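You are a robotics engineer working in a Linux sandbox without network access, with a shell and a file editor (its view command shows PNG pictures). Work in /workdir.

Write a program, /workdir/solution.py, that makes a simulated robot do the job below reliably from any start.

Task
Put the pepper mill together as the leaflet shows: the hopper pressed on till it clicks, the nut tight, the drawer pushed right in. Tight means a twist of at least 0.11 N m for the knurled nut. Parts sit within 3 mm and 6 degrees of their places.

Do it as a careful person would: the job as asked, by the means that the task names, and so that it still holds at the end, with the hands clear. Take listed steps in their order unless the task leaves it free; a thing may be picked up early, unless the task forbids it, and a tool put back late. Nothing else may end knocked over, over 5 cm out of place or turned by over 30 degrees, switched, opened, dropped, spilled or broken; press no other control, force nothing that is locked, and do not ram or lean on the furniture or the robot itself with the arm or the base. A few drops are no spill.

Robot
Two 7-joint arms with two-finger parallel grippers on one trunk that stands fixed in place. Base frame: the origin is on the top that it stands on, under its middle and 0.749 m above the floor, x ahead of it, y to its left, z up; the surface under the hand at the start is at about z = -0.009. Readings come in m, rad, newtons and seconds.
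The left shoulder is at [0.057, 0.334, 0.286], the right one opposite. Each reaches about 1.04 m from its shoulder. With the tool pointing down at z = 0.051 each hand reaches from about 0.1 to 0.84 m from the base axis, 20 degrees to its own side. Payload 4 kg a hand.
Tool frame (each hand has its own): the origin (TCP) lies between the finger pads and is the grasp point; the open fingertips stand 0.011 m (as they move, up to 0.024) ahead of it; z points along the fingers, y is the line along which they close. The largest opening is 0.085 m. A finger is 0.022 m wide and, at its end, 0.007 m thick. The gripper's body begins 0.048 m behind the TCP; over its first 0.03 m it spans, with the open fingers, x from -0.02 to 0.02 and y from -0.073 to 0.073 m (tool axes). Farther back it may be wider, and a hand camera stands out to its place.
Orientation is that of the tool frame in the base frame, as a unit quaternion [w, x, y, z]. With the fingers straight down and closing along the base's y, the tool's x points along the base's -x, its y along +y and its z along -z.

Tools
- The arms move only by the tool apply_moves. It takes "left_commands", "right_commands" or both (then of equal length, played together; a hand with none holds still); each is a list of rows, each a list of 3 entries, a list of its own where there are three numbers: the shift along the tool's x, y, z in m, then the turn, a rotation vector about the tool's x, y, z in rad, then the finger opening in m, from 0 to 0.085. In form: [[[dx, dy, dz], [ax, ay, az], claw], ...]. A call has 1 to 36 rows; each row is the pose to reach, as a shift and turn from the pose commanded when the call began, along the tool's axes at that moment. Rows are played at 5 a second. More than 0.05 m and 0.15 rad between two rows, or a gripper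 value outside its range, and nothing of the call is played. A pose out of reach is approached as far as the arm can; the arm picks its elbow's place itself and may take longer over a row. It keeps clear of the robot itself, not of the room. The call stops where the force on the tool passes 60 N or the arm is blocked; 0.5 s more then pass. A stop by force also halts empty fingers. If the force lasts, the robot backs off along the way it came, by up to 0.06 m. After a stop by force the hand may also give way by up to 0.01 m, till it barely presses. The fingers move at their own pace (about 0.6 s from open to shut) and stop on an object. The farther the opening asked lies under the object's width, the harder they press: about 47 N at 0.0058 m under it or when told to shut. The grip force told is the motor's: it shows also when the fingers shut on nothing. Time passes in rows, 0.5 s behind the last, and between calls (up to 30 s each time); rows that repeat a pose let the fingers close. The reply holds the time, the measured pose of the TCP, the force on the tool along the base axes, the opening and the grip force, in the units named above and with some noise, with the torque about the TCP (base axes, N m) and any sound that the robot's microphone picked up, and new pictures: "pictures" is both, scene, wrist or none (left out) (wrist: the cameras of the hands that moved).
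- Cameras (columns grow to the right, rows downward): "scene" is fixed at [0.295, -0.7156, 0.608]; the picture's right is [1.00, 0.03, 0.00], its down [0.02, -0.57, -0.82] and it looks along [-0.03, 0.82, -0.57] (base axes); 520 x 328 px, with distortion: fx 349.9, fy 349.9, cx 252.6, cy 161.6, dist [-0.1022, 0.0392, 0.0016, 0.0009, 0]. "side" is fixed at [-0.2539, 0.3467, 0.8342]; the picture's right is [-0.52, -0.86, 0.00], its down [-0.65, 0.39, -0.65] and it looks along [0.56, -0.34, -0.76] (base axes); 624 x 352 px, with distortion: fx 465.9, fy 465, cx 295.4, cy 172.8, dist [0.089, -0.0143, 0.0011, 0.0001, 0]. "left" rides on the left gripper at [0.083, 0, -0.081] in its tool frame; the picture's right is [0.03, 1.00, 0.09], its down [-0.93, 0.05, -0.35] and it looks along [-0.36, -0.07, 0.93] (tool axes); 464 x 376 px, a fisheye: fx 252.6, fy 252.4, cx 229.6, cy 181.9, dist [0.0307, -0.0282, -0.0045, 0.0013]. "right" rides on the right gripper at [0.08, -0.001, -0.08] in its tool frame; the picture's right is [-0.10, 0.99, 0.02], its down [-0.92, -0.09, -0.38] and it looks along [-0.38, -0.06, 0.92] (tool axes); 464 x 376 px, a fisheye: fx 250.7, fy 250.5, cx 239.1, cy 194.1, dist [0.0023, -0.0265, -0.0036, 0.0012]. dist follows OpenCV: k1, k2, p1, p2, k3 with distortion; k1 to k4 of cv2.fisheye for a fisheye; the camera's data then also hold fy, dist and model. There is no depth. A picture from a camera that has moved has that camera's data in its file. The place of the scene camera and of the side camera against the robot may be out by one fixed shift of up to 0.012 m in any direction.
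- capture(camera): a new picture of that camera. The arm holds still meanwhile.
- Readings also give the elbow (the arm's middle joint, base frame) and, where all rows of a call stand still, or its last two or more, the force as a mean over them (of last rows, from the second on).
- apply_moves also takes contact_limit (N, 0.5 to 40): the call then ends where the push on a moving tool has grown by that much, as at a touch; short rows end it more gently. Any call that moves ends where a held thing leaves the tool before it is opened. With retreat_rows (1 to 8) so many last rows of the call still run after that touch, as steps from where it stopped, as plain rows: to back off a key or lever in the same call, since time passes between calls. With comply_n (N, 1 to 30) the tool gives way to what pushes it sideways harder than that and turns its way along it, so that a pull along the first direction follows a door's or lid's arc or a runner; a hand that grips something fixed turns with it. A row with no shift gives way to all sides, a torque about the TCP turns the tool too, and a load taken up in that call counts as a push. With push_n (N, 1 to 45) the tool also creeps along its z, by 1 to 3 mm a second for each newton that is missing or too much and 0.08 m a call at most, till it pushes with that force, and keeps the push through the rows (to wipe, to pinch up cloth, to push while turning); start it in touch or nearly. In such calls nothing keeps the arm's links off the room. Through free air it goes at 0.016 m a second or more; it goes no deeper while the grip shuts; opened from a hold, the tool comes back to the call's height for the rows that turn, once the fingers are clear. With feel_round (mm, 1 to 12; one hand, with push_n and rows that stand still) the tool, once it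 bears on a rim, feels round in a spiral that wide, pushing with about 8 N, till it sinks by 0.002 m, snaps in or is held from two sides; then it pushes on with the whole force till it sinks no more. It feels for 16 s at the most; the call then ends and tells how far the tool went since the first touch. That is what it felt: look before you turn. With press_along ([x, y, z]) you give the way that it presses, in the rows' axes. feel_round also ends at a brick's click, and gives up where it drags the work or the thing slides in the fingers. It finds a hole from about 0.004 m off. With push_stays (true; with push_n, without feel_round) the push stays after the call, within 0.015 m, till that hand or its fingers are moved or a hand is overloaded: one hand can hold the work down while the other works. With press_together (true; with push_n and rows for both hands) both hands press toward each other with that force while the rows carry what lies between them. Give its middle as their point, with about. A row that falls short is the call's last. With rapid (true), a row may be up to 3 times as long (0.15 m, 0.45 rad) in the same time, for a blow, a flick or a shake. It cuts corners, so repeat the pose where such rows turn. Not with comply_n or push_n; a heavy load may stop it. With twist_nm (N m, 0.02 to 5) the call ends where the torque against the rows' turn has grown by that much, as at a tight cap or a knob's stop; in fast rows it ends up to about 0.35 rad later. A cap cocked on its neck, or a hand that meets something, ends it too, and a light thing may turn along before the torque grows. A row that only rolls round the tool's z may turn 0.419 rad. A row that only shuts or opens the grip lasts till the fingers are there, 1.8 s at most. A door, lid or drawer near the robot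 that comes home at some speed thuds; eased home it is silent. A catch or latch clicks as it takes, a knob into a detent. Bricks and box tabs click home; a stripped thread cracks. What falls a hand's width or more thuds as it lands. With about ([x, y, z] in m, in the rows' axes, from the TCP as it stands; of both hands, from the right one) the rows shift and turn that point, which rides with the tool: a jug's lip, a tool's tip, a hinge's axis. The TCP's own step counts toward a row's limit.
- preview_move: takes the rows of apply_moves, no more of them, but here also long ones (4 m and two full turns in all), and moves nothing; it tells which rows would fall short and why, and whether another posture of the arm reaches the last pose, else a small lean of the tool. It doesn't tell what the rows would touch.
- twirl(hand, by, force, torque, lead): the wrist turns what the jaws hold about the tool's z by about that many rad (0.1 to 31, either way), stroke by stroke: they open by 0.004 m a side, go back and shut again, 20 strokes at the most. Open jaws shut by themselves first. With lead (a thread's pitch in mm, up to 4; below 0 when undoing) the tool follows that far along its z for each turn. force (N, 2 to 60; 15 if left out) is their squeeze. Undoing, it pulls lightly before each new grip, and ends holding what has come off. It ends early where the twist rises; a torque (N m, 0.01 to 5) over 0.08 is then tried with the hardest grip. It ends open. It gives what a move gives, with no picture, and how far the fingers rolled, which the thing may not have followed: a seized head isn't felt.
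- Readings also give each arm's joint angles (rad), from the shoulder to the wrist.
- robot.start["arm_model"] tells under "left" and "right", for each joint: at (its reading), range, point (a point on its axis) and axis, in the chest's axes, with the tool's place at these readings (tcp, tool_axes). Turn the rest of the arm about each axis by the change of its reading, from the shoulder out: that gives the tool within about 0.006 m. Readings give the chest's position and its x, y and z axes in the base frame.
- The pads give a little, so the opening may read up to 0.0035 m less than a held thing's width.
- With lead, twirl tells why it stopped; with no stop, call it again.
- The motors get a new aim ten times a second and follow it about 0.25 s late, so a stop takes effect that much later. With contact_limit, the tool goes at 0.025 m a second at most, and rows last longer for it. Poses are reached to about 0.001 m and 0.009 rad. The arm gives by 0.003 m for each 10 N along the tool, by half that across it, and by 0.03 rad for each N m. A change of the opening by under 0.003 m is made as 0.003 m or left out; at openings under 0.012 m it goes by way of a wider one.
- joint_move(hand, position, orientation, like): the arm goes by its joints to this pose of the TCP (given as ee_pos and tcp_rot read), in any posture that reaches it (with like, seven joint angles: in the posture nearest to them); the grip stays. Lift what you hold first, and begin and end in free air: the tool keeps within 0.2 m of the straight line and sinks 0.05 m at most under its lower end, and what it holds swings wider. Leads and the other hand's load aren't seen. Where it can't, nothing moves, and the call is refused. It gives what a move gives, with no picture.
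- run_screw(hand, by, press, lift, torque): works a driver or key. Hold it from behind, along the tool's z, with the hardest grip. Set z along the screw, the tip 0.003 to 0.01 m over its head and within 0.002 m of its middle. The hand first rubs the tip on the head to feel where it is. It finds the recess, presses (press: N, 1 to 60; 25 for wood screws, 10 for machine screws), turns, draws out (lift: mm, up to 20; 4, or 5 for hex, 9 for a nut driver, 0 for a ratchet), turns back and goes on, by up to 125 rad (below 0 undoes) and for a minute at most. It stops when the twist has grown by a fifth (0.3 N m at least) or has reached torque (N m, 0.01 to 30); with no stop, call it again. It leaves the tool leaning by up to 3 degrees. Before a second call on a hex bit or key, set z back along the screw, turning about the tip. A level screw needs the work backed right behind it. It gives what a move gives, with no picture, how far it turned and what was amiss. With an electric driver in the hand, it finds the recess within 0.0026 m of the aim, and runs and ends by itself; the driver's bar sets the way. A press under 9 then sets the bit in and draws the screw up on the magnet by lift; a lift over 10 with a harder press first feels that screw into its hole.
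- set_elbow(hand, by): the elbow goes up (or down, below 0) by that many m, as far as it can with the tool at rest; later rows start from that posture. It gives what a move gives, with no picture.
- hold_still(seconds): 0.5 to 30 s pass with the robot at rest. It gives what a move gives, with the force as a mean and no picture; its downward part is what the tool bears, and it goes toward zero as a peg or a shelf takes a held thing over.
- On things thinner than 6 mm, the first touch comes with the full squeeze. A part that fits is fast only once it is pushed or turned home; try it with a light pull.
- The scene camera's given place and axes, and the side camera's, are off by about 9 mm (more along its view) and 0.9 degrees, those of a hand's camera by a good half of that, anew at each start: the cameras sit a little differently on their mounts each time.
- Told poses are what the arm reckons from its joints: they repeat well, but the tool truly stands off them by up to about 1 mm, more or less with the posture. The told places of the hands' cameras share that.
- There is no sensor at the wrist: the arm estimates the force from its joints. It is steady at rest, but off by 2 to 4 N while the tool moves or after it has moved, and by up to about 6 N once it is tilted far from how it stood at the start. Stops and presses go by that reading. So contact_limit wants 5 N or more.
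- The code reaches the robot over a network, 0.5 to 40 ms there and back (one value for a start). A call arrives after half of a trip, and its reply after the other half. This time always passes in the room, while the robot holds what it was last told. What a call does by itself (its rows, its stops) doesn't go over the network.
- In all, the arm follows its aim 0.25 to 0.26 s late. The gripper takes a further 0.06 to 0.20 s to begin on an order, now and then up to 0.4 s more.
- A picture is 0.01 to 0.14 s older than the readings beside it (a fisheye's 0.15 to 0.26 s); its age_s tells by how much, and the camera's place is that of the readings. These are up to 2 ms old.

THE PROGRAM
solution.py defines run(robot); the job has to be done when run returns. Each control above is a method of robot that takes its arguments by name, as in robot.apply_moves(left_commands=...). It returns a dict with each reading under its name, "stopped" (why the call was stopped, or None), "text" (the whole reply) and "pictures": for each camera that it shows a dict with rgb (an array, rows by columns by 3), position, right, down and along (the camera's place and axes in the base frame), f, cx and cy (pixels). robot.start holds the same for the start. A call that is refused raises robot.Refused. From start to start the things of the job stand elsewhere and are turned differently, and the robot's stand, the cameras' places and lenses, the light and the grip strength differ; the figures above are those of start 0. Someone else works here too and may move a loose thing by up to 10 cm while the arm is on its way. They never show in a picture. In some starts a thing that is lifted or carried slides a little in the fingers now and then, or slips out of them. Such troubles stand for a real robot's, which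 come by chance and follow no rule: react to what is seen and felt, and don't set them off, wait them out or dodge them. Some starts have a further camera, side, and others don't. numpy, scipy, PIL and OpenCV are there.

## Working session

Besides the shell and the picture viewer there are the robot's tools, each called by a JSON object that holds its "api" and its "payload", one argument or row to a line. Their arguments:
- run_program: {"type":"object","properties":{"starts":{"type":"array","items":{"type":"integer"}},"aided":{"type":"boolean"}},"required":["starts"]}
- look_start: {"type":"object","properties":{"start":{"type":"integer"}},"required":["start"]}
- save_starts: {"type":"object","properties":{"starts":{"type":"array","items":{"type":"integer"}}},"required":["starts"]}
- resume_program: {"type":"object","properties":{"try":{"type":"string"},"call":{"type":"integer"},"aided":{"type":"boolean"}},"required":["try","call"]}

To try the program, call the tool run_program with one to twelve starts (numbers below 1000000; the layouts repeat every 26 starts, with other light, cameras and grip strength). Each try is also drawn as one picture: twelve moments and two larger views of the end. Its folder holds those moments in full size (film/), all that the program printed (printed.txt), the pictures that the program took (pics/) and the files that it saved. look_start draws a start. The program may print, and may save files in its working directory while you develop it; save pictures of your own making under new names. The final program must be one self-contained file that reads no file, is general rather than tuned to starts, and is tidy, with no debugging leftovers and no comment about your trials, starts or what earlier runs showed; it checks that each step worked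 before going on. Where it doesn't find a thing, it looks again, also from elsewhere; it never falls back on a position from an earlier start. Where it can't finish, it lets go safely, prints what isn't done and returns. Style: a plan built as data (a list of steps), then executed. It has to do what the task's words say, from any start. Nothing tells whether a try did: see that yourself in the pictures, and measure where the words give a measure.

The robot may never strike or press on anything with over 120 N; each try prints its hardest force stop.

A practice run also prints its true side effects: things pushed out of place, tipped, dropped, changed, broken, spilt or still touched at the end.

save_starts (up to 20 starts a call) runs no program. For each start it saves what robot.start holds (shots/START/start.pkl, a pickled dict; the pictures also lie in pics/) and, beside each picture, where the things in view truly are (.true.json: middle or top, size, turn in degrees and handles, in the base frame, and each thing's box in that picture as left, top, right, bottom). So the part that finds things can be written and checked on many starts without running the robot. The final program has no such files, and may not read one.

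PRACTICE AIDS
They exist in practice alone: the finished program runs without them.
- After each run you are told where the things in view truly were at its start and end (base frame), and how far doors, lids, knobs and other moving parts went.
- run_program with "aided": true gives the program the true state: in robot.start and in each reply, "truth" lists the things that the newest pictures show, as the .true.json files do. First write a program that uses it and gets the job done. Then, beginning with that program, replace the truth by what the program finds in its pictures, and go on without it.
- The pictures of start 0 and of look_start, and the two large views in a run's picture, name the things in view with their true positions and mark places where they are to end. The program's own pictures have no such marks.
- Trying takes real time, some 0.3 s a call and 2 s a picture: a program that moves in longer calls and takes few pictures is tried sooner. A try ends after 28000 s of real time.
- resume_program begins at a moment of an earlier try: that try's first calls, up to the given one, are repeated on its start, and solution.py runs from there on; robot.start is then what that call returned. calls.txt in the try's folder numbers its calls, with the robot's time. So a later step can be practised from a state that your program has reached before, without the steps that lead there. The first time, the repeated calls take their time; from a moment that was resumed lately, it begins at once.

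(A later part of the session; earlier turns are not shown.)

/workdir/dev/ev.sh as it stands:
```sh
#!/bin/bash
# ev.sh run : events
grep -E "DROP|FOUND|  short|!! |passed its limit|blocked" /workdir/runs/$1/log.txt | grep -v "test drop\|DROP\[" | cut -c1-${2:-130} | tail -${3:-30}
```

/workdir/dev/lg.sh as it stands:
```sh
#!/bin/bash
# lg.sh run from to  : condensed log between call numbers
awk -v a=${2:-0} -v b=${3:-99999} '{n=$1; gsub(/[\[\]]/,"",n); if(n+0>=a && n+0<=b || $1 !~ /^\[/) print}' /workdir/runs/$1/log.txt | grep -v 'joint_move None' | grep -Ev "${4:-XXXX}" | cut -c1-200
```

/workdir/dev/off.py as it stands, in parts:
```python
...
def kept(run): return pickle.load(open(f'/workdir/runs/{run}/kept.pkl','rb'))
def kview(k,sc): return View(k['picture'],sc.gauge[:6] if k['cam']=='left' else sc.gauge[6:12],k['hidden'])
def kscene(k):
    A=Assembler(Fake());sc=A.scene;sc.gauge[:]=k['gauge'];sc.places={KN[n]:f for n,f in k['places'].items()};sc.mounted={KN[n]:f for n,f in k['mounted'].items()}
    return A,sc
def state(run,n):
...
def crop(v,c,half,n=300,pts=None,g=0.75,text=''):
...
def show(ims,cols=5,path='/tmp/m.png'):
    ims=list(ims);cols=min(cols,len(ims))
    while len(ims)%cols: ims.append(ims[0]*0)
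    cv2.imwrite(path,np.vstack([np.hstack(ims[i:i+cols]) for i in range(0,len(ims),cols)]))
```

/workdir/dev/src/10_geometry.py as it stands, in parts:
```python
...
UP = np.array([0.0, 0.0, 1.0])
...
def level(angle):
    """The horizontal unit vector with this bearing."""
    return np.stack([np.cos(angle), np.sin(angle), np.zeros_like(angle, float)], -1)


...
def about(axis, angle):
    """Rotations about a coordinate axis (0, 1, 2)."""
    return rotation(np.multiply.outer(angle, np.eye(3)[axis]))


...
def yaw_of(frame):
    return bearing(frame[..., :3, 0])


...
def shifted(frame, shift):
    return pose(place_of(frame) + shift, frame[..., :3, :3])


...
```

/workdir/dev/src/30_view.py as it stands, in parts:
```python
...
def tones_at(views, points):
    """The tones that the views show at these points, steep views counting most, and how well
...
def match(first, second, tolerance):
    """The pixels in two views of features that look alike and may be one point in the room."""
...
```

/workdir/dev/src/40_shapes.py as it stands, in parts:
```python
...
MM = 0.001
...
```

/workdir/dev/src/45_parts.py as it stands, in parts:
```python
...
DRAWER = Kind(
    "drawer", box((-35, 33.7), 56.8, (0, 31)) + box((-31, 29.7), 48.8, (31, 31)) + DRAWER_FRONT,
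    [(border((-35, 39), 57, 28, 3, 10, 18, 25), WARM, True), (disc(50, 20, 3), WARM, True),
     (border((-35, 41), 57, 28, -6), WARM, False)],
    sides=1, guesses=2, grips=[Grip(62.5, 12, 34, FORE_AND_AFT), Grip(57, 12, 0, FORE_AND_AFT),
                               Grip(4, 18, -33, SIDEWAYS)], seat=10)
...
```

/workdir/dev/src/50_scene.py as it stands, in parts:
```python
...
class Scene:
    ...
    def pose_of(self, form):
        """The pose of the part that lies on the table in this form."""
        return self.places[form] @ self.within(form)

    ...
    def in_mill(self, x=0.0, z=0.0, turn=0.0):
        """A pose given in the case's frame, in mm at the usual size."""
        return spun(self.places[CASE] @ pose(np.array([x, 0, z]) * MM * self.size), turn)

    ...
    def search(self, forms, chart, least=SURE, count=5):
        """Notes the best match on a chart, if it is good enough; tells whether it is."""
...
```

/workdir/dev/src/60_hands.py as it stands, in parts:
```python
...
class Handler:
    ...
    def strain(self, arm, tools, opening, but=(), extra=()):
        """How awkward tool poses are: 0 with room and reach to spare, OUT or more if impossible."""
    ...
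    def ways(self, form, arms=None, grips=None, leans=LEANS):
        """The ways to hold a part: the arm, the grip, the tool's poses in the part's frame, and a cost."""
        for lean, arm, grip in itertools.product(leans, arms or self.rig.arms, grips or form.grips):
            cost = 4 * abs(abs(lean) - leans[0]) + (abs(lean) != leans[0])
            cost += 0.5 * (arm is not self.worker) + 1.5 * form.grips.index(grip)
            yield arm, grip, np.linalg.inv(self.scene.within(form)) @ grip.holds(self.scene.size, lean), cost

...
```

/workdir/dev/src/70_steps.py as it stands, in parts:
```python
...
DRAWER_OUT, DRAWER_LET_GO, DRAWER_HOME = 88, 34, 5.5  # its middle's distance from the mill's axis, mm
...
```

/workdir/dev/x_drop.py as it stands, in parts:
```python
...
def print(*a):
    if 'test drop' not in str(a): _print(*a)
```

View /tmp/m.png

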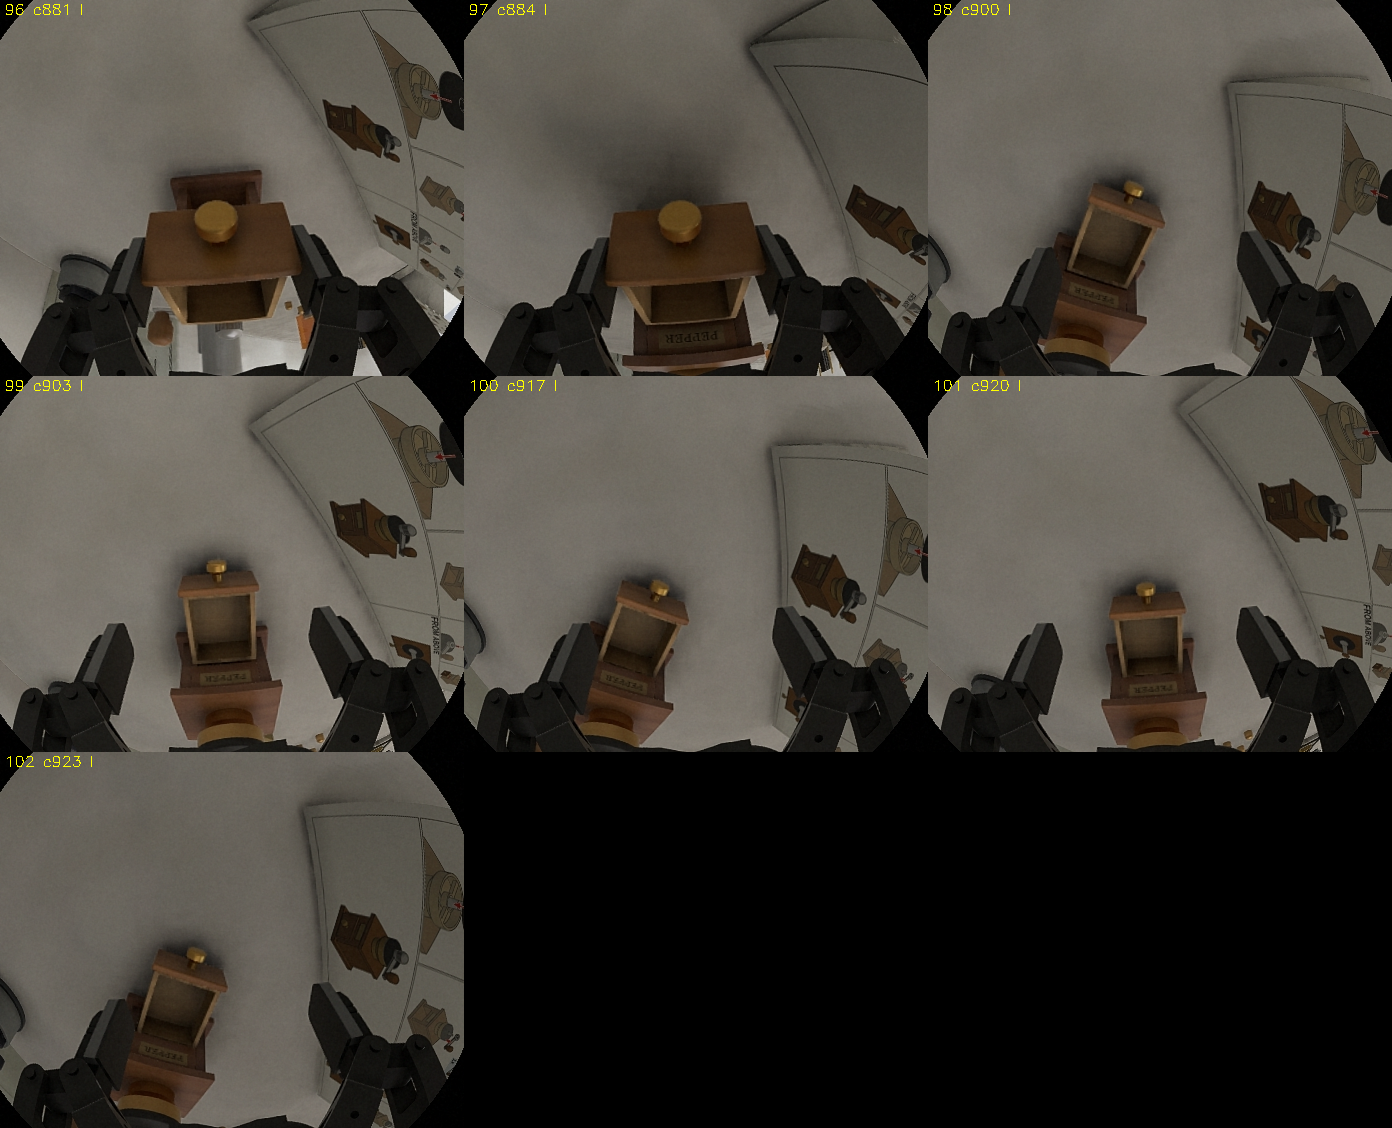

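```bash
cd /workdir/dev; cat > /tmp/a.py <<'E'
exec(open('/workdir/dev/off.py').read())
K=kept('045_start55')
for k in K[94:104]:
    c=k['truth']['pepper mill case'];d=k['truth']['pepper drawer']
    R=about(2,np.radians(c['yaw']-90))
    print(k['call'],np.array(c['centre'])*1000,c['yaw'],c['tilt'],(np.array(d['centre'])-c['centre'])@R*1000,d['yaw'],d['tilt'],d['foot_top_z'],c['foot_top_z'])
print(c,d)
A,sc=kscene(K[99]);print(sc.size)
ims=[]
for i in (97,98,99,101):
    k=K[i];v=kview(k,sc);c=k['truth']['pepper mill case'];p=np.array(c['centre'])+0.045*level(np.radians(c['yaw']-90))-0.015*UP
    ims.append(crop(v,p,0.06,600))
show(ims,2)
E
python /tmp/a.py; grep -h -A1 "^\[[0-9]*\] floor" ../runs/0[34]*/log.txt | grep -E "floor|stuck" | cut -d' ' -f2- | cut -c1-60 | awk '{printf "%s %.1f %s; ", $1,$2,$3}'; echo; grep -h "still there" ../runs/0[34]*/log.txt | cut -d' ' -f4- | awk '{$1=sprintf("%.2f",$1); printf "%s; ", $0}'
```

```text
865 [298.  -9.  35.] 148.0 0 [-134.42 -145.31  -23.  ] -60.0 0 [-0.007, 0.031] [-0.007, 0.077]
872 [298.  -9.  35.] 148.0 0 [-133.57 -144.78  -23.  ] -60.0 0 [-0.007, 0.031] [-0.007, 0.077]
881 [298.  -9.  35.] 148.0 0 [101.55  -0.22 101.  ] 147.0 0 [0.117, 0.155] [-0.007, 0.077]
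884 [298.  -9.  35.] 148.0 0 [101.23  -1.6    0.  ] 147.0 0 [0.016, 0.054] [-0.007, 0.077]
900 [274. -44.  35.] 147.0 0 [ 87.37  -0.5  -19.  ] 147.0 9 [-0.01, 0.042] [-0.007, 0.077]
903 [274. -44.  35.] 147.0 0 [ 87.37  -0.5  -19.  ] 147.0 9 [-0.01, 0.042] [-0.007, 0.077]
917 [256. -72.  35.] 147.0 0 [ 82.38  -0.16 -18.  ] 147.0 9 [-0.01, 0.043] [-0.007, 0.077]
920 [256. -72.  35.] 147.0 0 [ 82.38  -0.16 -18.  ] 147.0 9 [-0.01, 0.043] [-0.007, 0.077]
923 [256. -72.  35.] 147.0 0 [ 82.38  -0.16 -18.  ] 147.0 9 [-0.01, 0.043] [-0.007, 0.077]
926 [256. -72.  35.] 147.0 0 [ 82.38  -0.16 -18.  ] 147.0 9 [-0.01, 0.043] [-0.007, 0.077]
{'name': 'pepper mill case', 'centre': [0.256, -0.072, 0.035], 'size': [0.098, 0.098, 0.084], 'yaw': 147.0, 'tilt': 0, 'foot_top_z': [-0.007, 0.077]} {'name': 'pepper drawer', 'centre': [0.301, -0.003, 0.017], 'size': [0.065, 0.094, 0.038], 'yaw': 147.0, 'tilt': 9, 'foot_top_z': [-0.01, 0.043]}
1.0408103678033969
floor -2.8 None; floor -0.6 True; floor -1.0 False; floor -0.4 False; floor -1.0 False; floor -0.4 False; floor -0.7 False; floor 3.2 True; floor -0.3 True; floor -0.1 True; floor -0.9 False; floor -1.0 False; floor -0.7 True; floor 1.7 True; floor -0.4 True; floor -0.6 False; floor -1.4 False; floor 0.3 True; floor 0.5 True; floor -0.3 True; floor -1.1 False; floor 0.1 True; floor 1.4 True; floor -0.2 False; floor -0.2 True; floor -1.1 False; floor -0.6 False; floor -1.3 False; floor -1.3 False; 
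0.71 [0.91 0.35 0. ]; 0.19 [ 6.12 -0.54 -0. ]; 0.30 [ 2.42 -1.93 -0. ]; 0.47 [ 2.14 -3.56 -0. ]; 0.52 [-2.19 0.16 0. ]; 0.40 [-4.36 10.53 0. ]; 0.54 [-2.47 0.52 0. ]; 0.39 [-2.8 6.51 0. ]; 0.50 [-1.95 0.53 -0. ]; 0.40 [-3.6 2.72 0. ]; 0.58 [ 1.55 0.29 -0. ]; 0.52 [ 1.48 -0.31 0. ]; 0.56 [ 1.06 -0.02 -0. ]; 0.54 [-0.67 -0.85 -0. ]; 0.60 [-1.6 1.62 -0. ]; 0.49 [-0.45 0.28 -0. ]; 0.56 [-0.13 -1.1 -0. ]; 0.59 [-1.9 -0.44 -0. ]; 0.43 [ 2.7 -1.34 -0. ]; 0.53 [ 1.58 0.59 -0. ]; 0.49 [ 1.42 -0.89 -0. ]; 0.44 [-1.03 0.28 -0. ]; 0.58 [0.17 1.1 0. ]; 0.47 [-0.01 1.08 -0. ]; 0.53 [ 2.21 2.3 -0. ]; 0.60 [-0.33 -0.14 -0. ]; 0.55 [ 0.67 1.23 -0. ]; 0.55 [ 0.15 0.08 -0. ]; 0.55 [ 0.78 -0.59 -0. ]; 0.50 [-0.98 -0.44 0. ]; 0.50 [ 0.16 1.83 -0. ]; 0.51 [-0.16 -0.81 -0. ]; 0.51 [ 0.78 0.63 -0. ]; 0.49 [ 0.79 1.43 -0. ]; 
```

View /tmp/m.png

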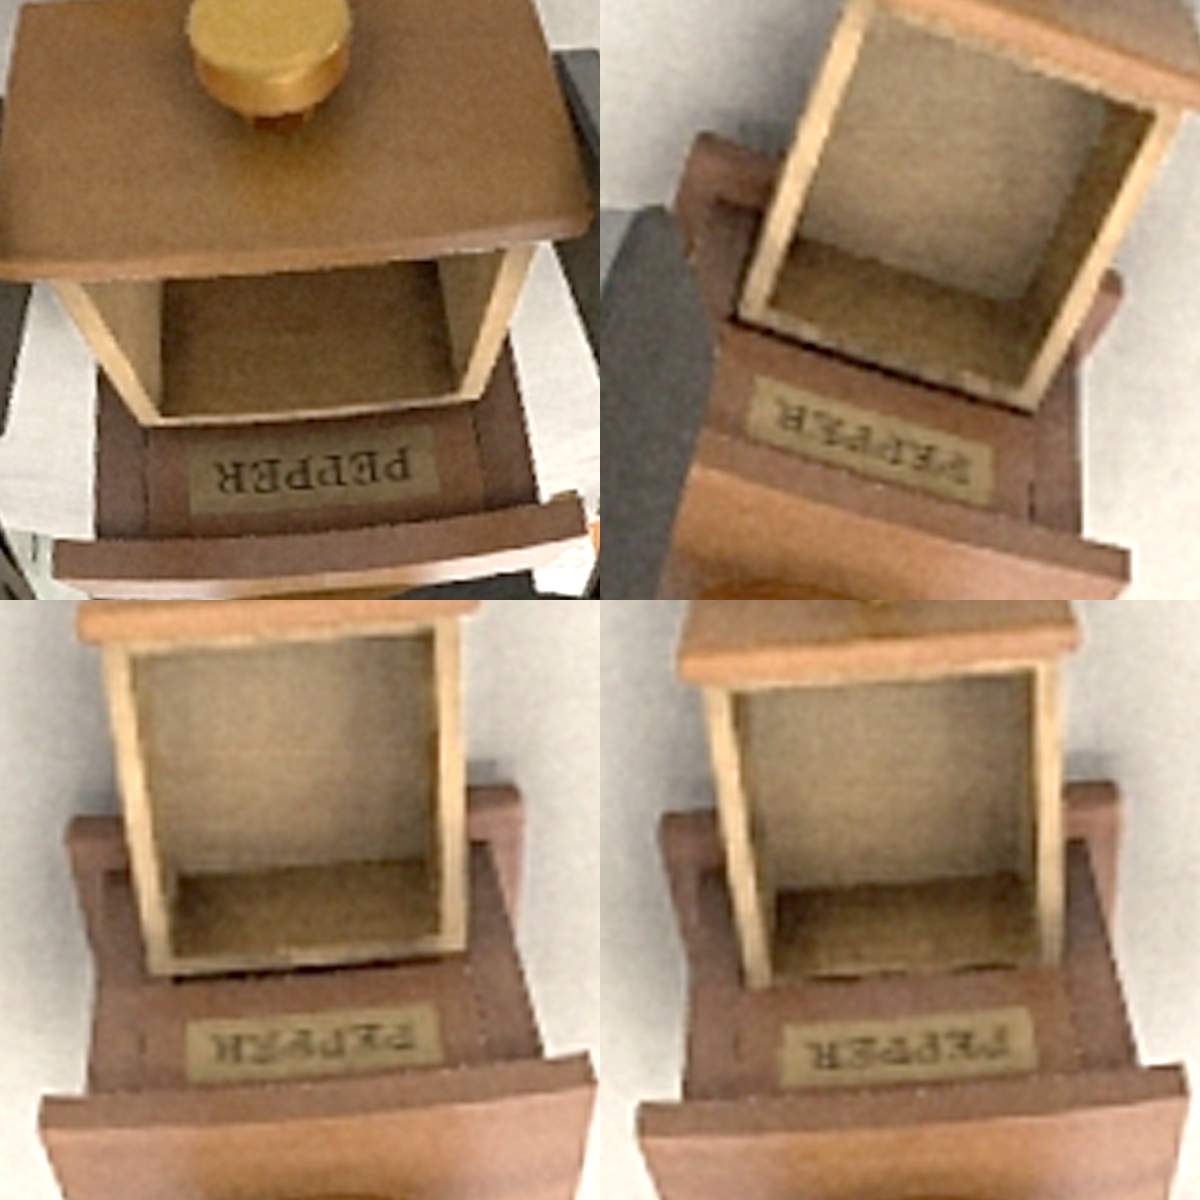

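```bash
cd /workdir/dev; cat > /tmp/a.py <<'E'
import re,glob,numpy as np
rows=[]
for f in sorted(glob.glob('/workdir/runs/0[34]*/log.txt')):
    if f<'/workdir/runs/035': continue
    L=open(f).read().split('\n');step=''
    for i,l in enumerate(L):
        if '==' in l: step=l.split('== ')[1][:22]
        m=re.match(r'\[(\d+)\] track case (\d) (\S+) \[(.*)\]',l)
        if m:
            sh=np.hypot(*map(float,m[4].split()));e=[x for x in L[i+1:i+3] if 'err case' in x]
            er=np.hypot(*list(map(float,re.search(r'case \[(.*?)\]',e[0])[1].split()))[:2]) if e else -1
            rows.append((f[14:25],m[1],step,float(m[3]),round(sh,1),round(er,1)))
print(len(rows))
for r in rows:
    if (r[4]>3.5 or r[5]>2.2 or r[3]<0.25) and not (r[0]=='045_start55' and int(r[1])>930): print(*r)
E
python /tmp/a.py; grep -h "pushed" ../runs/0[34]*/log.txt | cut -d' ' -f3 | sort | uniq -c;  grep -h "\] drawer [0-9]" ../runs/04[0-5]*[^5]/log.txt | cut -d' ' -f2- | cut -c1-70
```

```text
543
035_start34 153 the case in reach of b 0.01 5.9 -1
039_start34 110 the case in reach of b 0.53 5.3 1.6
039_start34 160 the case in reach of b 0.0 8.7 -1
039_start37 275 the hopper clicked hom 0.55 3.9 0.4
039_start37 946 the drawer right in 15 0.55 9.9 1.3
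040_start34 93 the case in reach of b 0.56 4.2 1.5
041_start34 612 the lid on the hopper  0.51 2.8 2.4
041_start34 1101 the crank pointing as  0.42 4.4 0.9
041_start34 1151 the drawer in its open 0.45 5.9 0.8
041_start34 1230 the drawer in its open 0.45 6.4 0.6
041_start34 1309 the drawer right in 21 0.57 8.5 0.4
041_start35 886 the nut tight 1260.7 8 0.39 3.9 -1
041_start35 924 the crank pointing as  0.38 4.4 1.3
041_start35 1188 the drawer right in 19 0.55 8.8 1.1
041_start36 1329 the drawer right in 23 0.53 8.5 0.9
042_start39 656 the lid on the hopper  0.51 10.7 1.9
042_start40 843 the crank on the spind 0.48 1.2 2.4
042_start40 1032 the nut tight 1615.3 9 0.39 7.7 -1
042_start40 1329 the drawer right in 23 0.33 3.7 0.8
042_start42 1218 the crank pointing as  0.36 4.0 0.3
042_start42 1354 the drawer right in 22 0.56 7.3 0.8
042_start44 384 the spindle in the cas 0.32 7.5 1.0
044_start39 124 the case in reach of b 0.23 1.5 -1
044_start39 881 the lid on the hopper  0.52 0.7 2.4
044_start39 1289 the nut on the thread  0.35 3.6 0.7
044_start39 1407 the crank pointing as  0.36 4.2 0.6
044_start39 1472 the drawer in its open 0.58 0.6 2.4
044_start39 1503 the drawer in its open 0.58 0.1 2.3
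044_start39 1624 the drawer right in 24 0.62 5.2 2.1
044_start39 1638 the drawer right in 24 0.29 3.5 6.5
044_start39 1644 the drawer right in 24 0.62 8.3 1.4
044_start39 1657 the drawer right in 24 0.67 10.1 2.5
044_start41 789 the lid on the hopper  0.53 3.6 1.6
044_start41 1076 the nut tight 1441.4 1 0.47 3.9 -1
044_start41 1241 the drawer right in 19 0.5 7.9 1.1
044_start43 469 the spindle in the cas 0.32 8.6 5.5
044_start43 1075 the crank on the spind 0.35 2.5 2.3
044_start44 1974 the drawer right in 28 0.47 7.6 0.1
044_start45 198 the spindle in the cas 0.5 2.6 2.3
044_start45 553 the lid on the hopper  0.42 1.8 2.4
044_start45 1311 the drawer right in 20 0.63 8.5 0.8
045_start48 717 the drawer right in 12 0.65 8.1 0.5
045_start49 623 the nut tight 818.8 54 0.3 5.3 -1
045_start49 665 the crank pointing as  0.36 8.0 0.2
045_start49 801 the drawer right in 13 0.56 9.3 1.0
045_start55 680 the nut tight 873.9 62 0.21 1.4 -1
045_start55 710 the nut tight 873.9 62 0.32 4.2 -1
045_start55 903 the drawer right in 14 0.24 11.6 28.5
045_start55 920 the drawer right in 14 0.14 7.1 54.6
045_start55 926 the drawer right in 14 0.15 11.2 30.8
045_start56 866 the crank on the spind 0.41 1.4 2.6
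045_start56 1057 the nut tight 1474.9 9 0.41 4.3 -1
045_start56 1249 the drawer right in 19 0.6 6.9 1.2
045_start57 591 the nut tight 746.8 50 0.49 3.8 -1
045_start57 819 the drawer right in 13 0.67 10.8 1.4
045_start58 578 the nut tight 767.1 54 0.19 1.6 -1
045_start58 593 the nut tight 767.1 54 0.21 0.9 -1
045_start58 608 the nut tight 767.1 54 0.21 2.0 -1
045_start58 623 the nut tight 767.1 54 0.34 6.2 -1
045_start58 667 the crank pointing as  0.43 6.3 1.0
045_start58 807 the drawer right in 12 0.61 7.5 0.5
045_start59 332 the burr ring in the c 0.52 2.3 2.5
045_start59 529 the crank on the spind 0.42 2.2 3.2
045_start59 763 the nut tight 983.0 68 0.23 7.8 -1
045_start59 806 the crank pointing as  0.36 6.2 1.6
045_start59 976 the drawer in its open 0.52 2.0 2.7
     34 False
      4 True
drawer 0 [0.19, 0.22, 0.21, 0.21] [ 7.87 -1.76 10.  ] 1.12413684145337
drawer 20 [0.18, 0.43, 0.43, 0.43] [34.9   0.38 10.  ] 0.8541853072321
drawer 0 [0.4, 0.28, 0.26, 0.22] [ 5.33  0.19 10.  ] -0.51864463037770
drawer 0 [0.21, 0.18, 0.18, 0.11] [ 7.24 -2.32 10.  ] 0.89660196050808
drawer 25 [0.21, 0.47, 0.47, 0.23] [35.56 -0.13 10.  ] 1.3855577783031
drawer 0 [0.36, 0.21, 0.29, 0.29] [ 5.94  1.93 10.  ] -0.3960763490260
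drawer 0 [0.21, 0.16, 0.21, 0.16] [ 6.65  2.84 10.  ] 0.90996174864097
drawer 20 [0.14, 0.35, 0.35, 0.2] [30.5 -1.4 10. ] 0.6104246777347231
drawer 0 [0.35, 0.34, 0.28, 0.16] [ 6.09  0.03 10.  ] -0.3934327377351
drawer 20 [0.23, 0.57, 0.57, 0.57] [32.54  0.91 10.  ] 1.2196648917635
drawer 0 [0.58, 0.58, 0.25, 0.2] [ 5.73  0.69 10.  ] -0.50050588660686
drawer 0 [0.23, 0.23, 0.19, 0.19] [ 7.75 -1.87 10.  ] 1.05385500904497
drawer 25 [0.15, 0.2, 0.32, 0.36] [42.75  1.13 10.  ] 1.04806070224222
drawer 0 [0.55, 0.55, 0.55, 0.25] [ 7.93 -0.25 10.  ] -2.4757976512568
drawer 0 [0.23, 0.23, 0.38, 0.39] [15.25 -0.04 10.  ] 1.51412029368929
drawer 0 [0.43, 0.43, 0.27, 0.24] [ 6.07 -1.1  10.  ] -0.5052234187054
drawer 20 [0.19, 0.36, 0.35, 0.35] [33.34 -0.91 10.  ] 0.6879381643408
drawer 0 [0.45, 0.23, 0.24, 0.23] [ 5.84 -1.07 10.  ] -0.3382626981966
drawer 0 [0.23, 0.26, 0.21, 0.22] [ 7.65 -0.44 10.  ] 0.86275458954932
drawer 20 [0.23, 0.49, 0.49, 0.49] [34.16  0.65 10.  ] 0.6760322223740
drawer 0 [0.44, 0.43, 0.25, 0.23] [ 5.77  0.58 10.  ] -0.6002335410937
drawer 25 [0.55, 0.56, 0.56, 0.27] [34.98  0.36 10.  ] 1.3328906847769
drawer 0 [0.57, 0.57, 0.31, 0.17] [ 5.84  0.46 10.  ] -0.3701677224976
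drawer 20 [0.33, 0.34, 0.34, 0.34] [31.87 -0.95 10.  ] 0.9818053704265
drawer 0 [0.32, 0.23, 0.22, 0.2] [ 5.81 -0.55 10.  ] -0.60268476314175
drawer 25 [0.61, 0.61, 0.61, 0.21] [36.1  -0.09 10.  ] 1.3130417511829
drawer 0 [0.54, 0.54, 0.25, 0.22] [ 5.76 -0.64 10.  ] -0.5092985310659
drawer 20 [0.19, 0.34, 0.36, 0.37] [34.44 -0.67 10.  ] 1.1203081811152
drawer 0 [0.48, 0.47, 0.24, 0.22] [ 6.02 -0.28 10.  ] -0.6093455990581
drawer 20 [0.22, 0.57, 0.57, 0.57] [33.78  0.56 10.  ] 1.1654033486867
drawer 0 [0.42, 0.17, 0.24, 0.21] [ 5.8   0.07 10.  ] -0.5771532762216
```

```bash
cd /workdir/dev; ./lg.sh 045_start59 76 260 | grep -E "shades|places|==" ; ./lg.sh 045_start59 840 900;  cat > /tmp/a.py <<'E'
exec(open('/workdir/dev/off.py').read())
A,sc=state('045_start59',14)
print({k.name:(f[:2,3],yaw_of(f)) for k,f in sc.places.items()},sc.size)
route=np.array([[sc.in_mill(x, DRAWER.seat + z) for x, z in ((DRAWER_OUT, 110), (DRAWER_OUT, 0), (DRAWER_LET_GO, 0))]])
for arm,grip,holds,cost in A.ways(DRAWER):
    w=grip.width*MM*sc.size
    raised = shifted(sc.pose_of(DRAWER), np.outer((0, 0.05), UP))[:, None]
    t=A.strain(arm,raised@holds,w+grip.spare*MM,[DRAWER]).T
    g=A.strain(arm,route[0][None]@holds[:,None],w+0.008,[DRAWER])
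    if t.max(1).min()<50 or grip is DRAWER.grips[0] and g.max(1).min()<50: print(arm.name,grip.width,round(cost,1),t.max(1),g.ravel() if grip is DRAWER.grips[0] else '')
E
python /tmp/a.py
```

```text
[76] == the parts found 108.5 76
[76] == the table's height felt 108.5 76
[84] == the case in reach of both hands 142.7 84
[106] shades [0.04664299955732561, -0.07735172796117318, 0.04537444578847814, 0.4310574386589442]
[106] places [(array([ 0.3 , -0.19]), -1.21, 1.16, 'left'), (array([ 0.3, -0.2]), 1.15, 0.31, 'left')]
[159] shades [0.589645711457694, 0.07013941742338342, -0.13687821887477547, 0.047031558007008]
[159] places [(array([ 0.3, -0.2]), 1.16, -1.22, 'left'), (array([ 0.3, -0.2]), 1.16, 0.29, 'left')]
[159] == the spindle in the case 251.9 159
[201] == the burr ring in the case 314.2 201
[224] == the burr ring in the case 348.1 224
[850] track case 1 0.39 [ 0.29 -1.37]
[850]   err case [ 0.95 -1.11 -0.34] 0.3
[850] crank [0.29, 0.28, 0.28, 0.24, 0.12, 0.12] [147.63   5.78]
[850] == the drawer in its opening 1423.3 850
[860] track case 1 0.51 [-1.38 -0.2 ]
[860]   err case [-0.24 -1.29 -0.34] -0.2
[860] front 0.947456005382874
[860] hold drawer None 14.0
[860] hold drawer None 24
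[871] track drawer 2 0.58 [-0.97  0.45]
[871] !! there is no way to take the drawer
[871] == the drawer in its opening 1456.3 871
[882] track case 1 0.51 [-0.1   0.76]
[882]   err case [ 0.09 -0.45 -0.36] 0.1
[882] front 0.9777793372371777
[882] hold drawer None 14.0
[882] hold drawer None 24
[895] track drawer 2 0.51 [-0.46 -0.19]
[895] !! there is no way to take the drawer
[895] == the drawer in its opening 1491.5 895
{'drawer': (array([0.17, 0.  ]), -0.7501001507093583), 'case': (array([ 0.32, -0.2 ]), 0.9992257091476494), 'spindle block': (array([ 0.16, -0.11]), 0.10950834600204946)} 0.9947361397506336
left 62.5 0.0 [0.05 0.18] [  0. 103. 103.   0. 103. 103.]
left 57 1.5 [0.37 0.93] 
left 4 3.0 [  1.64 106.54] 
right 62.5 0.5 [0.46 0.46] [  0.   103.   103.19   0.4  103.4  103.4 ]
right 57 2.0 [0.29 0.85] 
right 4 3.5 [  1.1 106. ] 
left 62.5 1.6 [1.11 0.58] [  0.   103.   103.     0.   102.89 103.  ]
left 57 3.1 [1.67 0.82] 
left 4 4.6 [2.27 4.24] 
right 62.5 2.1 [0.   0.59] [  0.   103.78 104.39   0.64 103.62 103.66]
right 57 3.6 [0.11 0.84] 
right 4 5.1 [3.24 3.45] 
left 62.5 1.6 [0.   1.11] [  0.   103.   102.94   0.   103.   103.  ]
left 57 3.1 [0.   2.13] 
left 4 4.6 [  1.29 106.  ] 
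right 62.5 2.1 [0.59 0.  ] [  0.   103.   102.94   0.   103.78 104.39]
right 57 3.6 [0.56 0.57] 
right 4 5.1 [  0.07 106.97] 
left 62.5 2.2 [1.86 0.79] [  0.   103.   103.     0.     2.45 103.  ]
left 57 3.7 [2.89 0.78] 
left 4 5.2 [105.78   2.52] 
right 62.5 2.7 [0.   0.21] [  0.   105.4  105.22   0.79   3.35 103.87]
right 57 4.2 [0.63 0.27] 
right 4 5.7 [108.27   1.63] 
left 62.5 2.2 [0.   2.51] [  0.   103.     0.12   0.   103.   103.  ]
left 57 3.7 [0.   3.33] 
left 4 5.2 [  1.57 105.71] 
right 62.5 2.7 [0.21 0.65] [  0.   103.     0.12   0.   105.4  105.22]
right 57 4.2 [0.27 1.06] 
right 4 5.7 [  0.   108.24] 
left 62.5 2.8 [2.4  0.91] [  0.   103.   103.     0.   103.   102.83]
left 57 4.3 [101.62   0.91] 
right 62.5 3.3 [0.14 0.6 ] [  0.85 105.15 101.5    0.88 100.   100.  ]
right 57 4.8 [1.53 0.75] 
right 4 6.3 [101.5    0.82] 
left 62.5 2.8 [  0.79 101.5 ] [  0.   103.     2.22   0.   103.   103.  ]
left 57 4.3 [  0.   101.62] 
left 4 5.8 [  1.74 106.  ] 
right 62.5 3.3 [1.   3.07] [  0.   103.     2.22   0.85 101.5  101.5 ]
right 57 4.8 [0.44 1.45] 
right 4 6.3 [  0.  101.5] 
right 62.5 3.9 [  1.25 100.3 ] [  2.74 101.5  101.5    0.93 100.   100.  ]
right 57 5.4 [  3.22 100.57] 
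right 4 6.9 [101.51   0.9 ] 
left 57 4.9 [  0.  101.5] 
left 4 6.4 [  1.77 106.  ] 
right 62.5 3.9 [103.3    5.37] [  0.   103.   103.     5.36 101.5  101.5 ]
right 57 5.4 [0.6  2.85] 
right 4 6.9 [  0.   101.51] 
right 62.5 4.7 [  3.24 100.23] [101.5 101.5 101.5 100.  100.  100. ]
left 57 5.7 [  1.87 101.5 ] 
left 4 7.2 [  1.51 106.  ] 
right 62.5 4.7 [103.23   2.6 ] [103.33 103.   103.   101.5  101.5  101.5 ]
right 57 6.2 [  2.09 106.  ] 
right 4 7.7 [  0.   101.66] 
```

View /workdir/runs/045_start59/film.png

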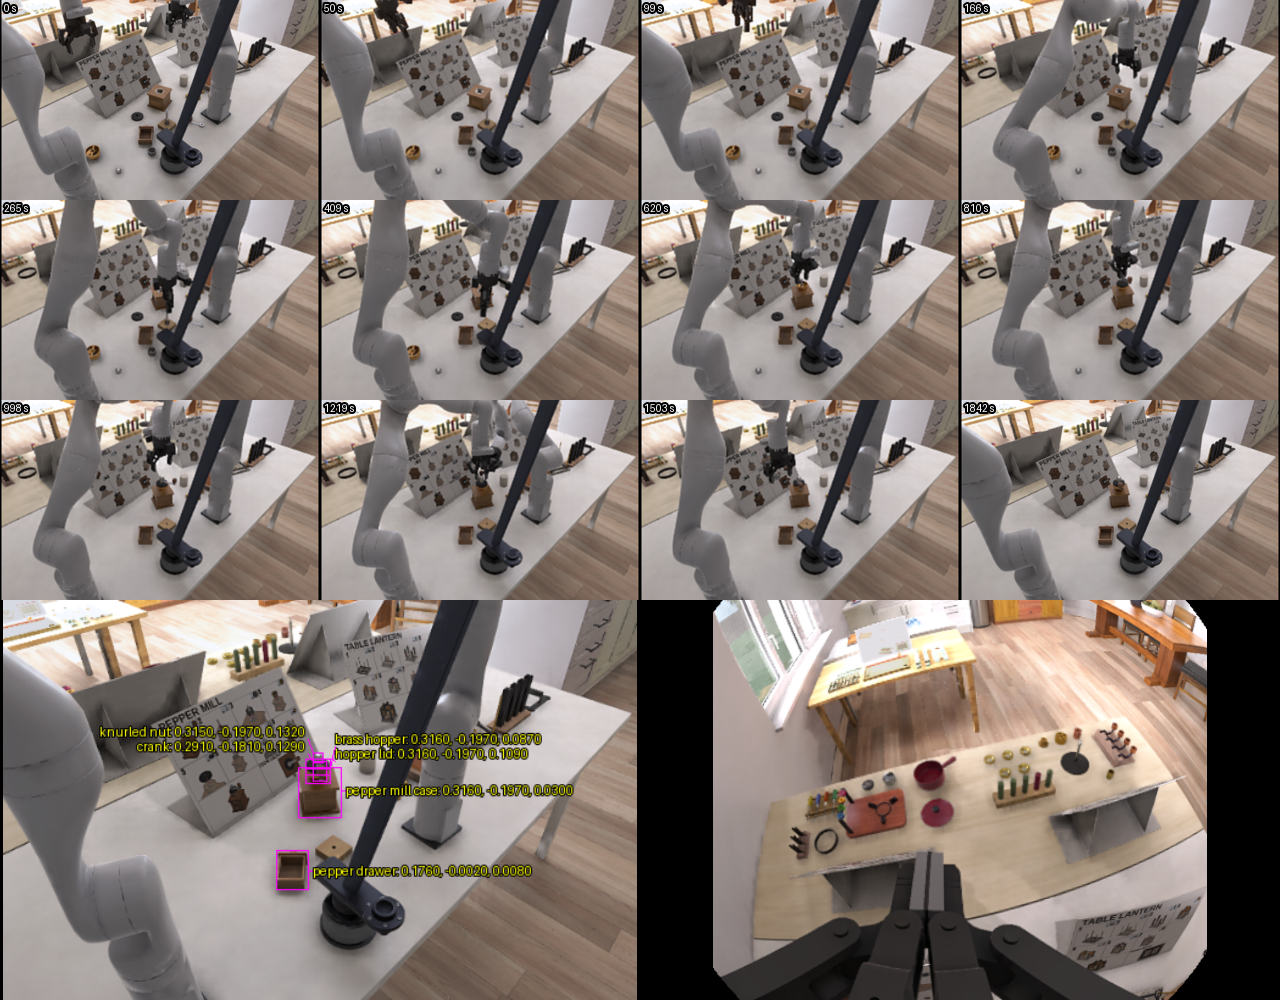

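```bash
cd /workdir/dev; ./ev.sh 045_start50 | head -8; ./lg.sh 045_start50 640 800 "in hand" | tail -42 | cut -c1-150; python - <<'E'
exec(open('/workdir/dev/off.py').read())
K=kept('045_start50');A,sc=kscene(K[-1]);t=K[-1]['truth'];print(t['knurled nut'],t['pepper mill case'],t['crank'])
show([crop(kview(k,sc),t['knurled nut']['centre'],0.07,400) for k in K[-2:]])
E
```

```text
[344] !! the part slipped out of the right hand
[597] !! the part slipped out of the left hand
[740] !! there is no way to take the nut
[740] !! the nut is not where it was seen
[852]   short [0.09 0.   0.04] [ 0. -0. -0.] [2.5 2.9 1.1] (array([ 1.61,  0.69,  0.  ,  0.59, -0.01,  1.61, -1.01]), 0.2490983182
[889] !! there is no way to take the nut
[900] !! there is no way to take the nut
[911] !! there is no way to take the nut
[645] search nut [[0.05, 0.04], [0.02, 0.02], [0.04, 0.02]]
[654] search nut [[0.02, 0.01], [0.02, 0.01], [0.07, 0.04]]
[669] search nut [[0.05, 0.03], [0.05, 0.05], [0.02, 0.01]]
[675]   cramped right 0.027 [-0.   -0.18  0.36] [ 0.2  -0.38  0.36]
[680] search nut [[0.05, 0.05], [0.04, 0.03], [0.1, 0.08]]
[680]   cramped right 0.028 [ 0.2  -0.38  0.36] [ 0.57 -0.33  0.75]
[692] search nut [[0.03], [0.03, 0.02], [0.05, 0.05]]
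[708] search nut [[], [], [0.11, 0.0]]
[713]   stray right 0.082 [0.96 0.1  1.21 0.03 0.01 0.02 0.32] [ 0.14 -0.26  0.69]
[718]   stray right 0.223 [0.99 0.37 1.47 0.03 0.31 0.07 0.75] [ 0.24 -0.14  0.62]
[727] search nut [[0.03, 0.0], [0.02, 0.0], [0.07, 0.06]]
[727]   stripes 0.0041
[727]   settle [('nut', -1, 0.0), ('nut#3', -1, 0.13)]
[727] hold nut None 14.0
[727] hold nut None 24
[740] track nut 2 0.14 [-4.36 -5.61]
[740] search nut [[0.12, 0.07, 0.0]]
[740] !! there is no way to take the nut
[740] == the nut on the thread 1096.6 740
[740] hold nut None 14.0
[740] hold nut None 24
[740] !! the nut is not where it was seen
[740] == the nut on the thread 1096.6 740
[756] search nut [[0.05, 0.02], [0.03, 0.01], [0.09, 0.06]]
[764] search nut [[0.02, 0.0], [0.02, 0.0], [0.05, 0.04]]
[777]   cramped right 0.027 [ 0.   -0.18  0.36] [ 0.2  -0.38  0.36]
[783] search nut [[0.09, 0.07], [0.05, 0.04], [0.07, 0.06]]
[783]   cramped right 0.028 [ 0.2  -0.38  0.36] [ 0.57 -0.33  0.75]
[796] search nut [[], [], [0.03, 0.03]]
{'name': 'knurled nut', 'centre': [0.376, -0.092, 0.001], 'size': [0.021, 0.021, 0.017], 'yaw': 150.0, 'tilt': 153, 'foot_top_z': [-0.014, 0.015]} {'name': 'pepper mill case', 'centre': [0.439, -0.114, 0.031], 'size': [0.092, 0.092, 0.079], 'yaw': 89.0, 'tilt': 0, 'foot_top_z': [-0.009, 0.07]} {'name': 'crank', 'centre': [0.47, -0.117, 0.126], 'size': [0.076, 0.021, 0.033], 'yaw': -7.0, 'tilt': 13, 'foot_top_z': [0.102, 0.151]}
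```

View /tmp/m.png

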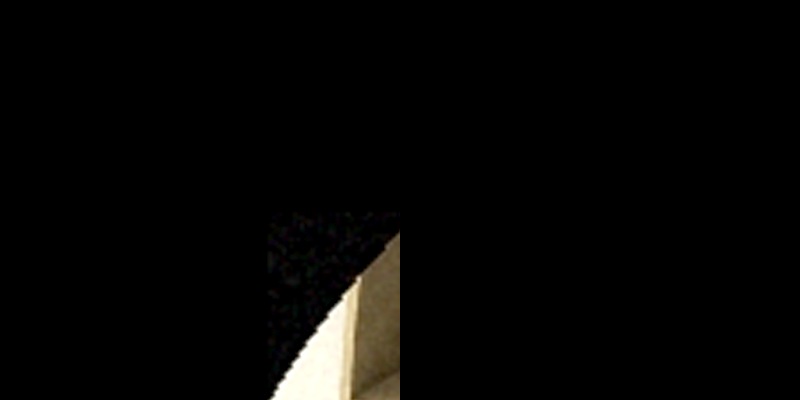

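```bash
cd /workdir/dev; ./lg.sh 045_start50 585 640 | cut -c1-150; ./lg.sh 045_start50 800 900 | cut -c1-150| tail -22; python - <<'E'
exec(open('/workdir/dev/off.py').read())
K=kept('045_start50');A,sc=kscene(K[-1]);t=K[-1]['truth'];ims=[];last=None
for i,k in enumerate(K):
    if k['call']>597:
        s=[(n,f[:2,3].round(2).tolist()) for n,f in k['places'].items() if 'nut' in n]
        if s!=last: print(i,k['call'],s);last=s
        v=kview(k,sc)
        if tones_at([v],np.array(t['knurled nut']['centre']))[1]>0.1 and len(ims)<15: ims.append(crop(v,t['knurled nut']['centre'],0.06,260,text=f"{i} {k['call']}"))
show(ims)
E
```

```text
[592] grip nut 20.8 21.1 [ 0.1  -0.16  0.48]
[593] bias [-0.68  0.53 -0.  ]
[594] hover 0.0 0.0 12 0
[597]   > apply_moves stopped in row 6 (left hand): the held thing left the tool; the commanded pose is now the measured one [] thud [ 0.36 -0.09  0.2
[597] !! the part slipped out of the left hand
[597] == the nut on the thread 859.9 597
[613] search nut [[0.02, 0.01], [0.02, 0.01], [0.07, 0.05]]
[627] search nut [[0.0], [], [0.11, 0.05]]
[636] search nut [[0.03, 0.01], [0.04, 0.01], [0.09, 0.07]]
[848]   refused right 0.077 [ 0.25  0.09 -0.12 -0.04  0.08  0.06 -0.34]
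[850]   > set_elbow None ['right hand out of reach, approached as far as the arm can']  1287.0
[850]   refused right 0.077 [ 0.25  0.09 -0.12 -0.04  0.09  0.06 -0.34]
[852]   > apply_moves None ['right hand out of reach, approached as far as the arm can']  1293.5
[852]   short [0.09 0.   0.04] [ 0. -0. -0.] [2.5 2.9 1.1] (array([ 1.61,  0.69,  0.  ,  0.59, -0.01,  1.61, -1.01]), 0.24909831822052375)
[852]   cramped right 0.024 [0.12 0.26 0.43] [ 0.19 -0.29  0.12]
[871] search nut [[0.01, 0.01], [0.02, 0.01], [0.07, 0.05]]
[871]   stripes 0.0043
[871]   settle [('nut', 0, 0.0), ('nut#3', 0, 0.13)]
[871] hold nut None 14.0
[871] hold nut None 24
[889] track nut 2 0.16 [-0.92  6.8 ]
[889] search nut [[0.06, 0.06, 0.01]]
[889] !! there is no way to take the nut
[889] == the nut on the thread 1356.4 889
[889] hold nut None 24
[900] track nut 2 0.13 [-4.03  0.22]
[900] search nut [[0.09, 0.06, 0.05]]
[900] !! there is no way to take the nut
[900] == the nut on the thread 1374.3 900
[900] hold nut None 14.0
[900] hold nut None 24
77 608 []
98 732 [('nut#3', [0.12, -0.32])]
100 750 [('nut#3', [0.12, -0.33])]
119 881 [('nut#3', [0.12, -0.29])]
121 892 [('nut#3', [0.11, -0.29])]
153 1097 [('nut#3', [0.12, -0.33])]
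```

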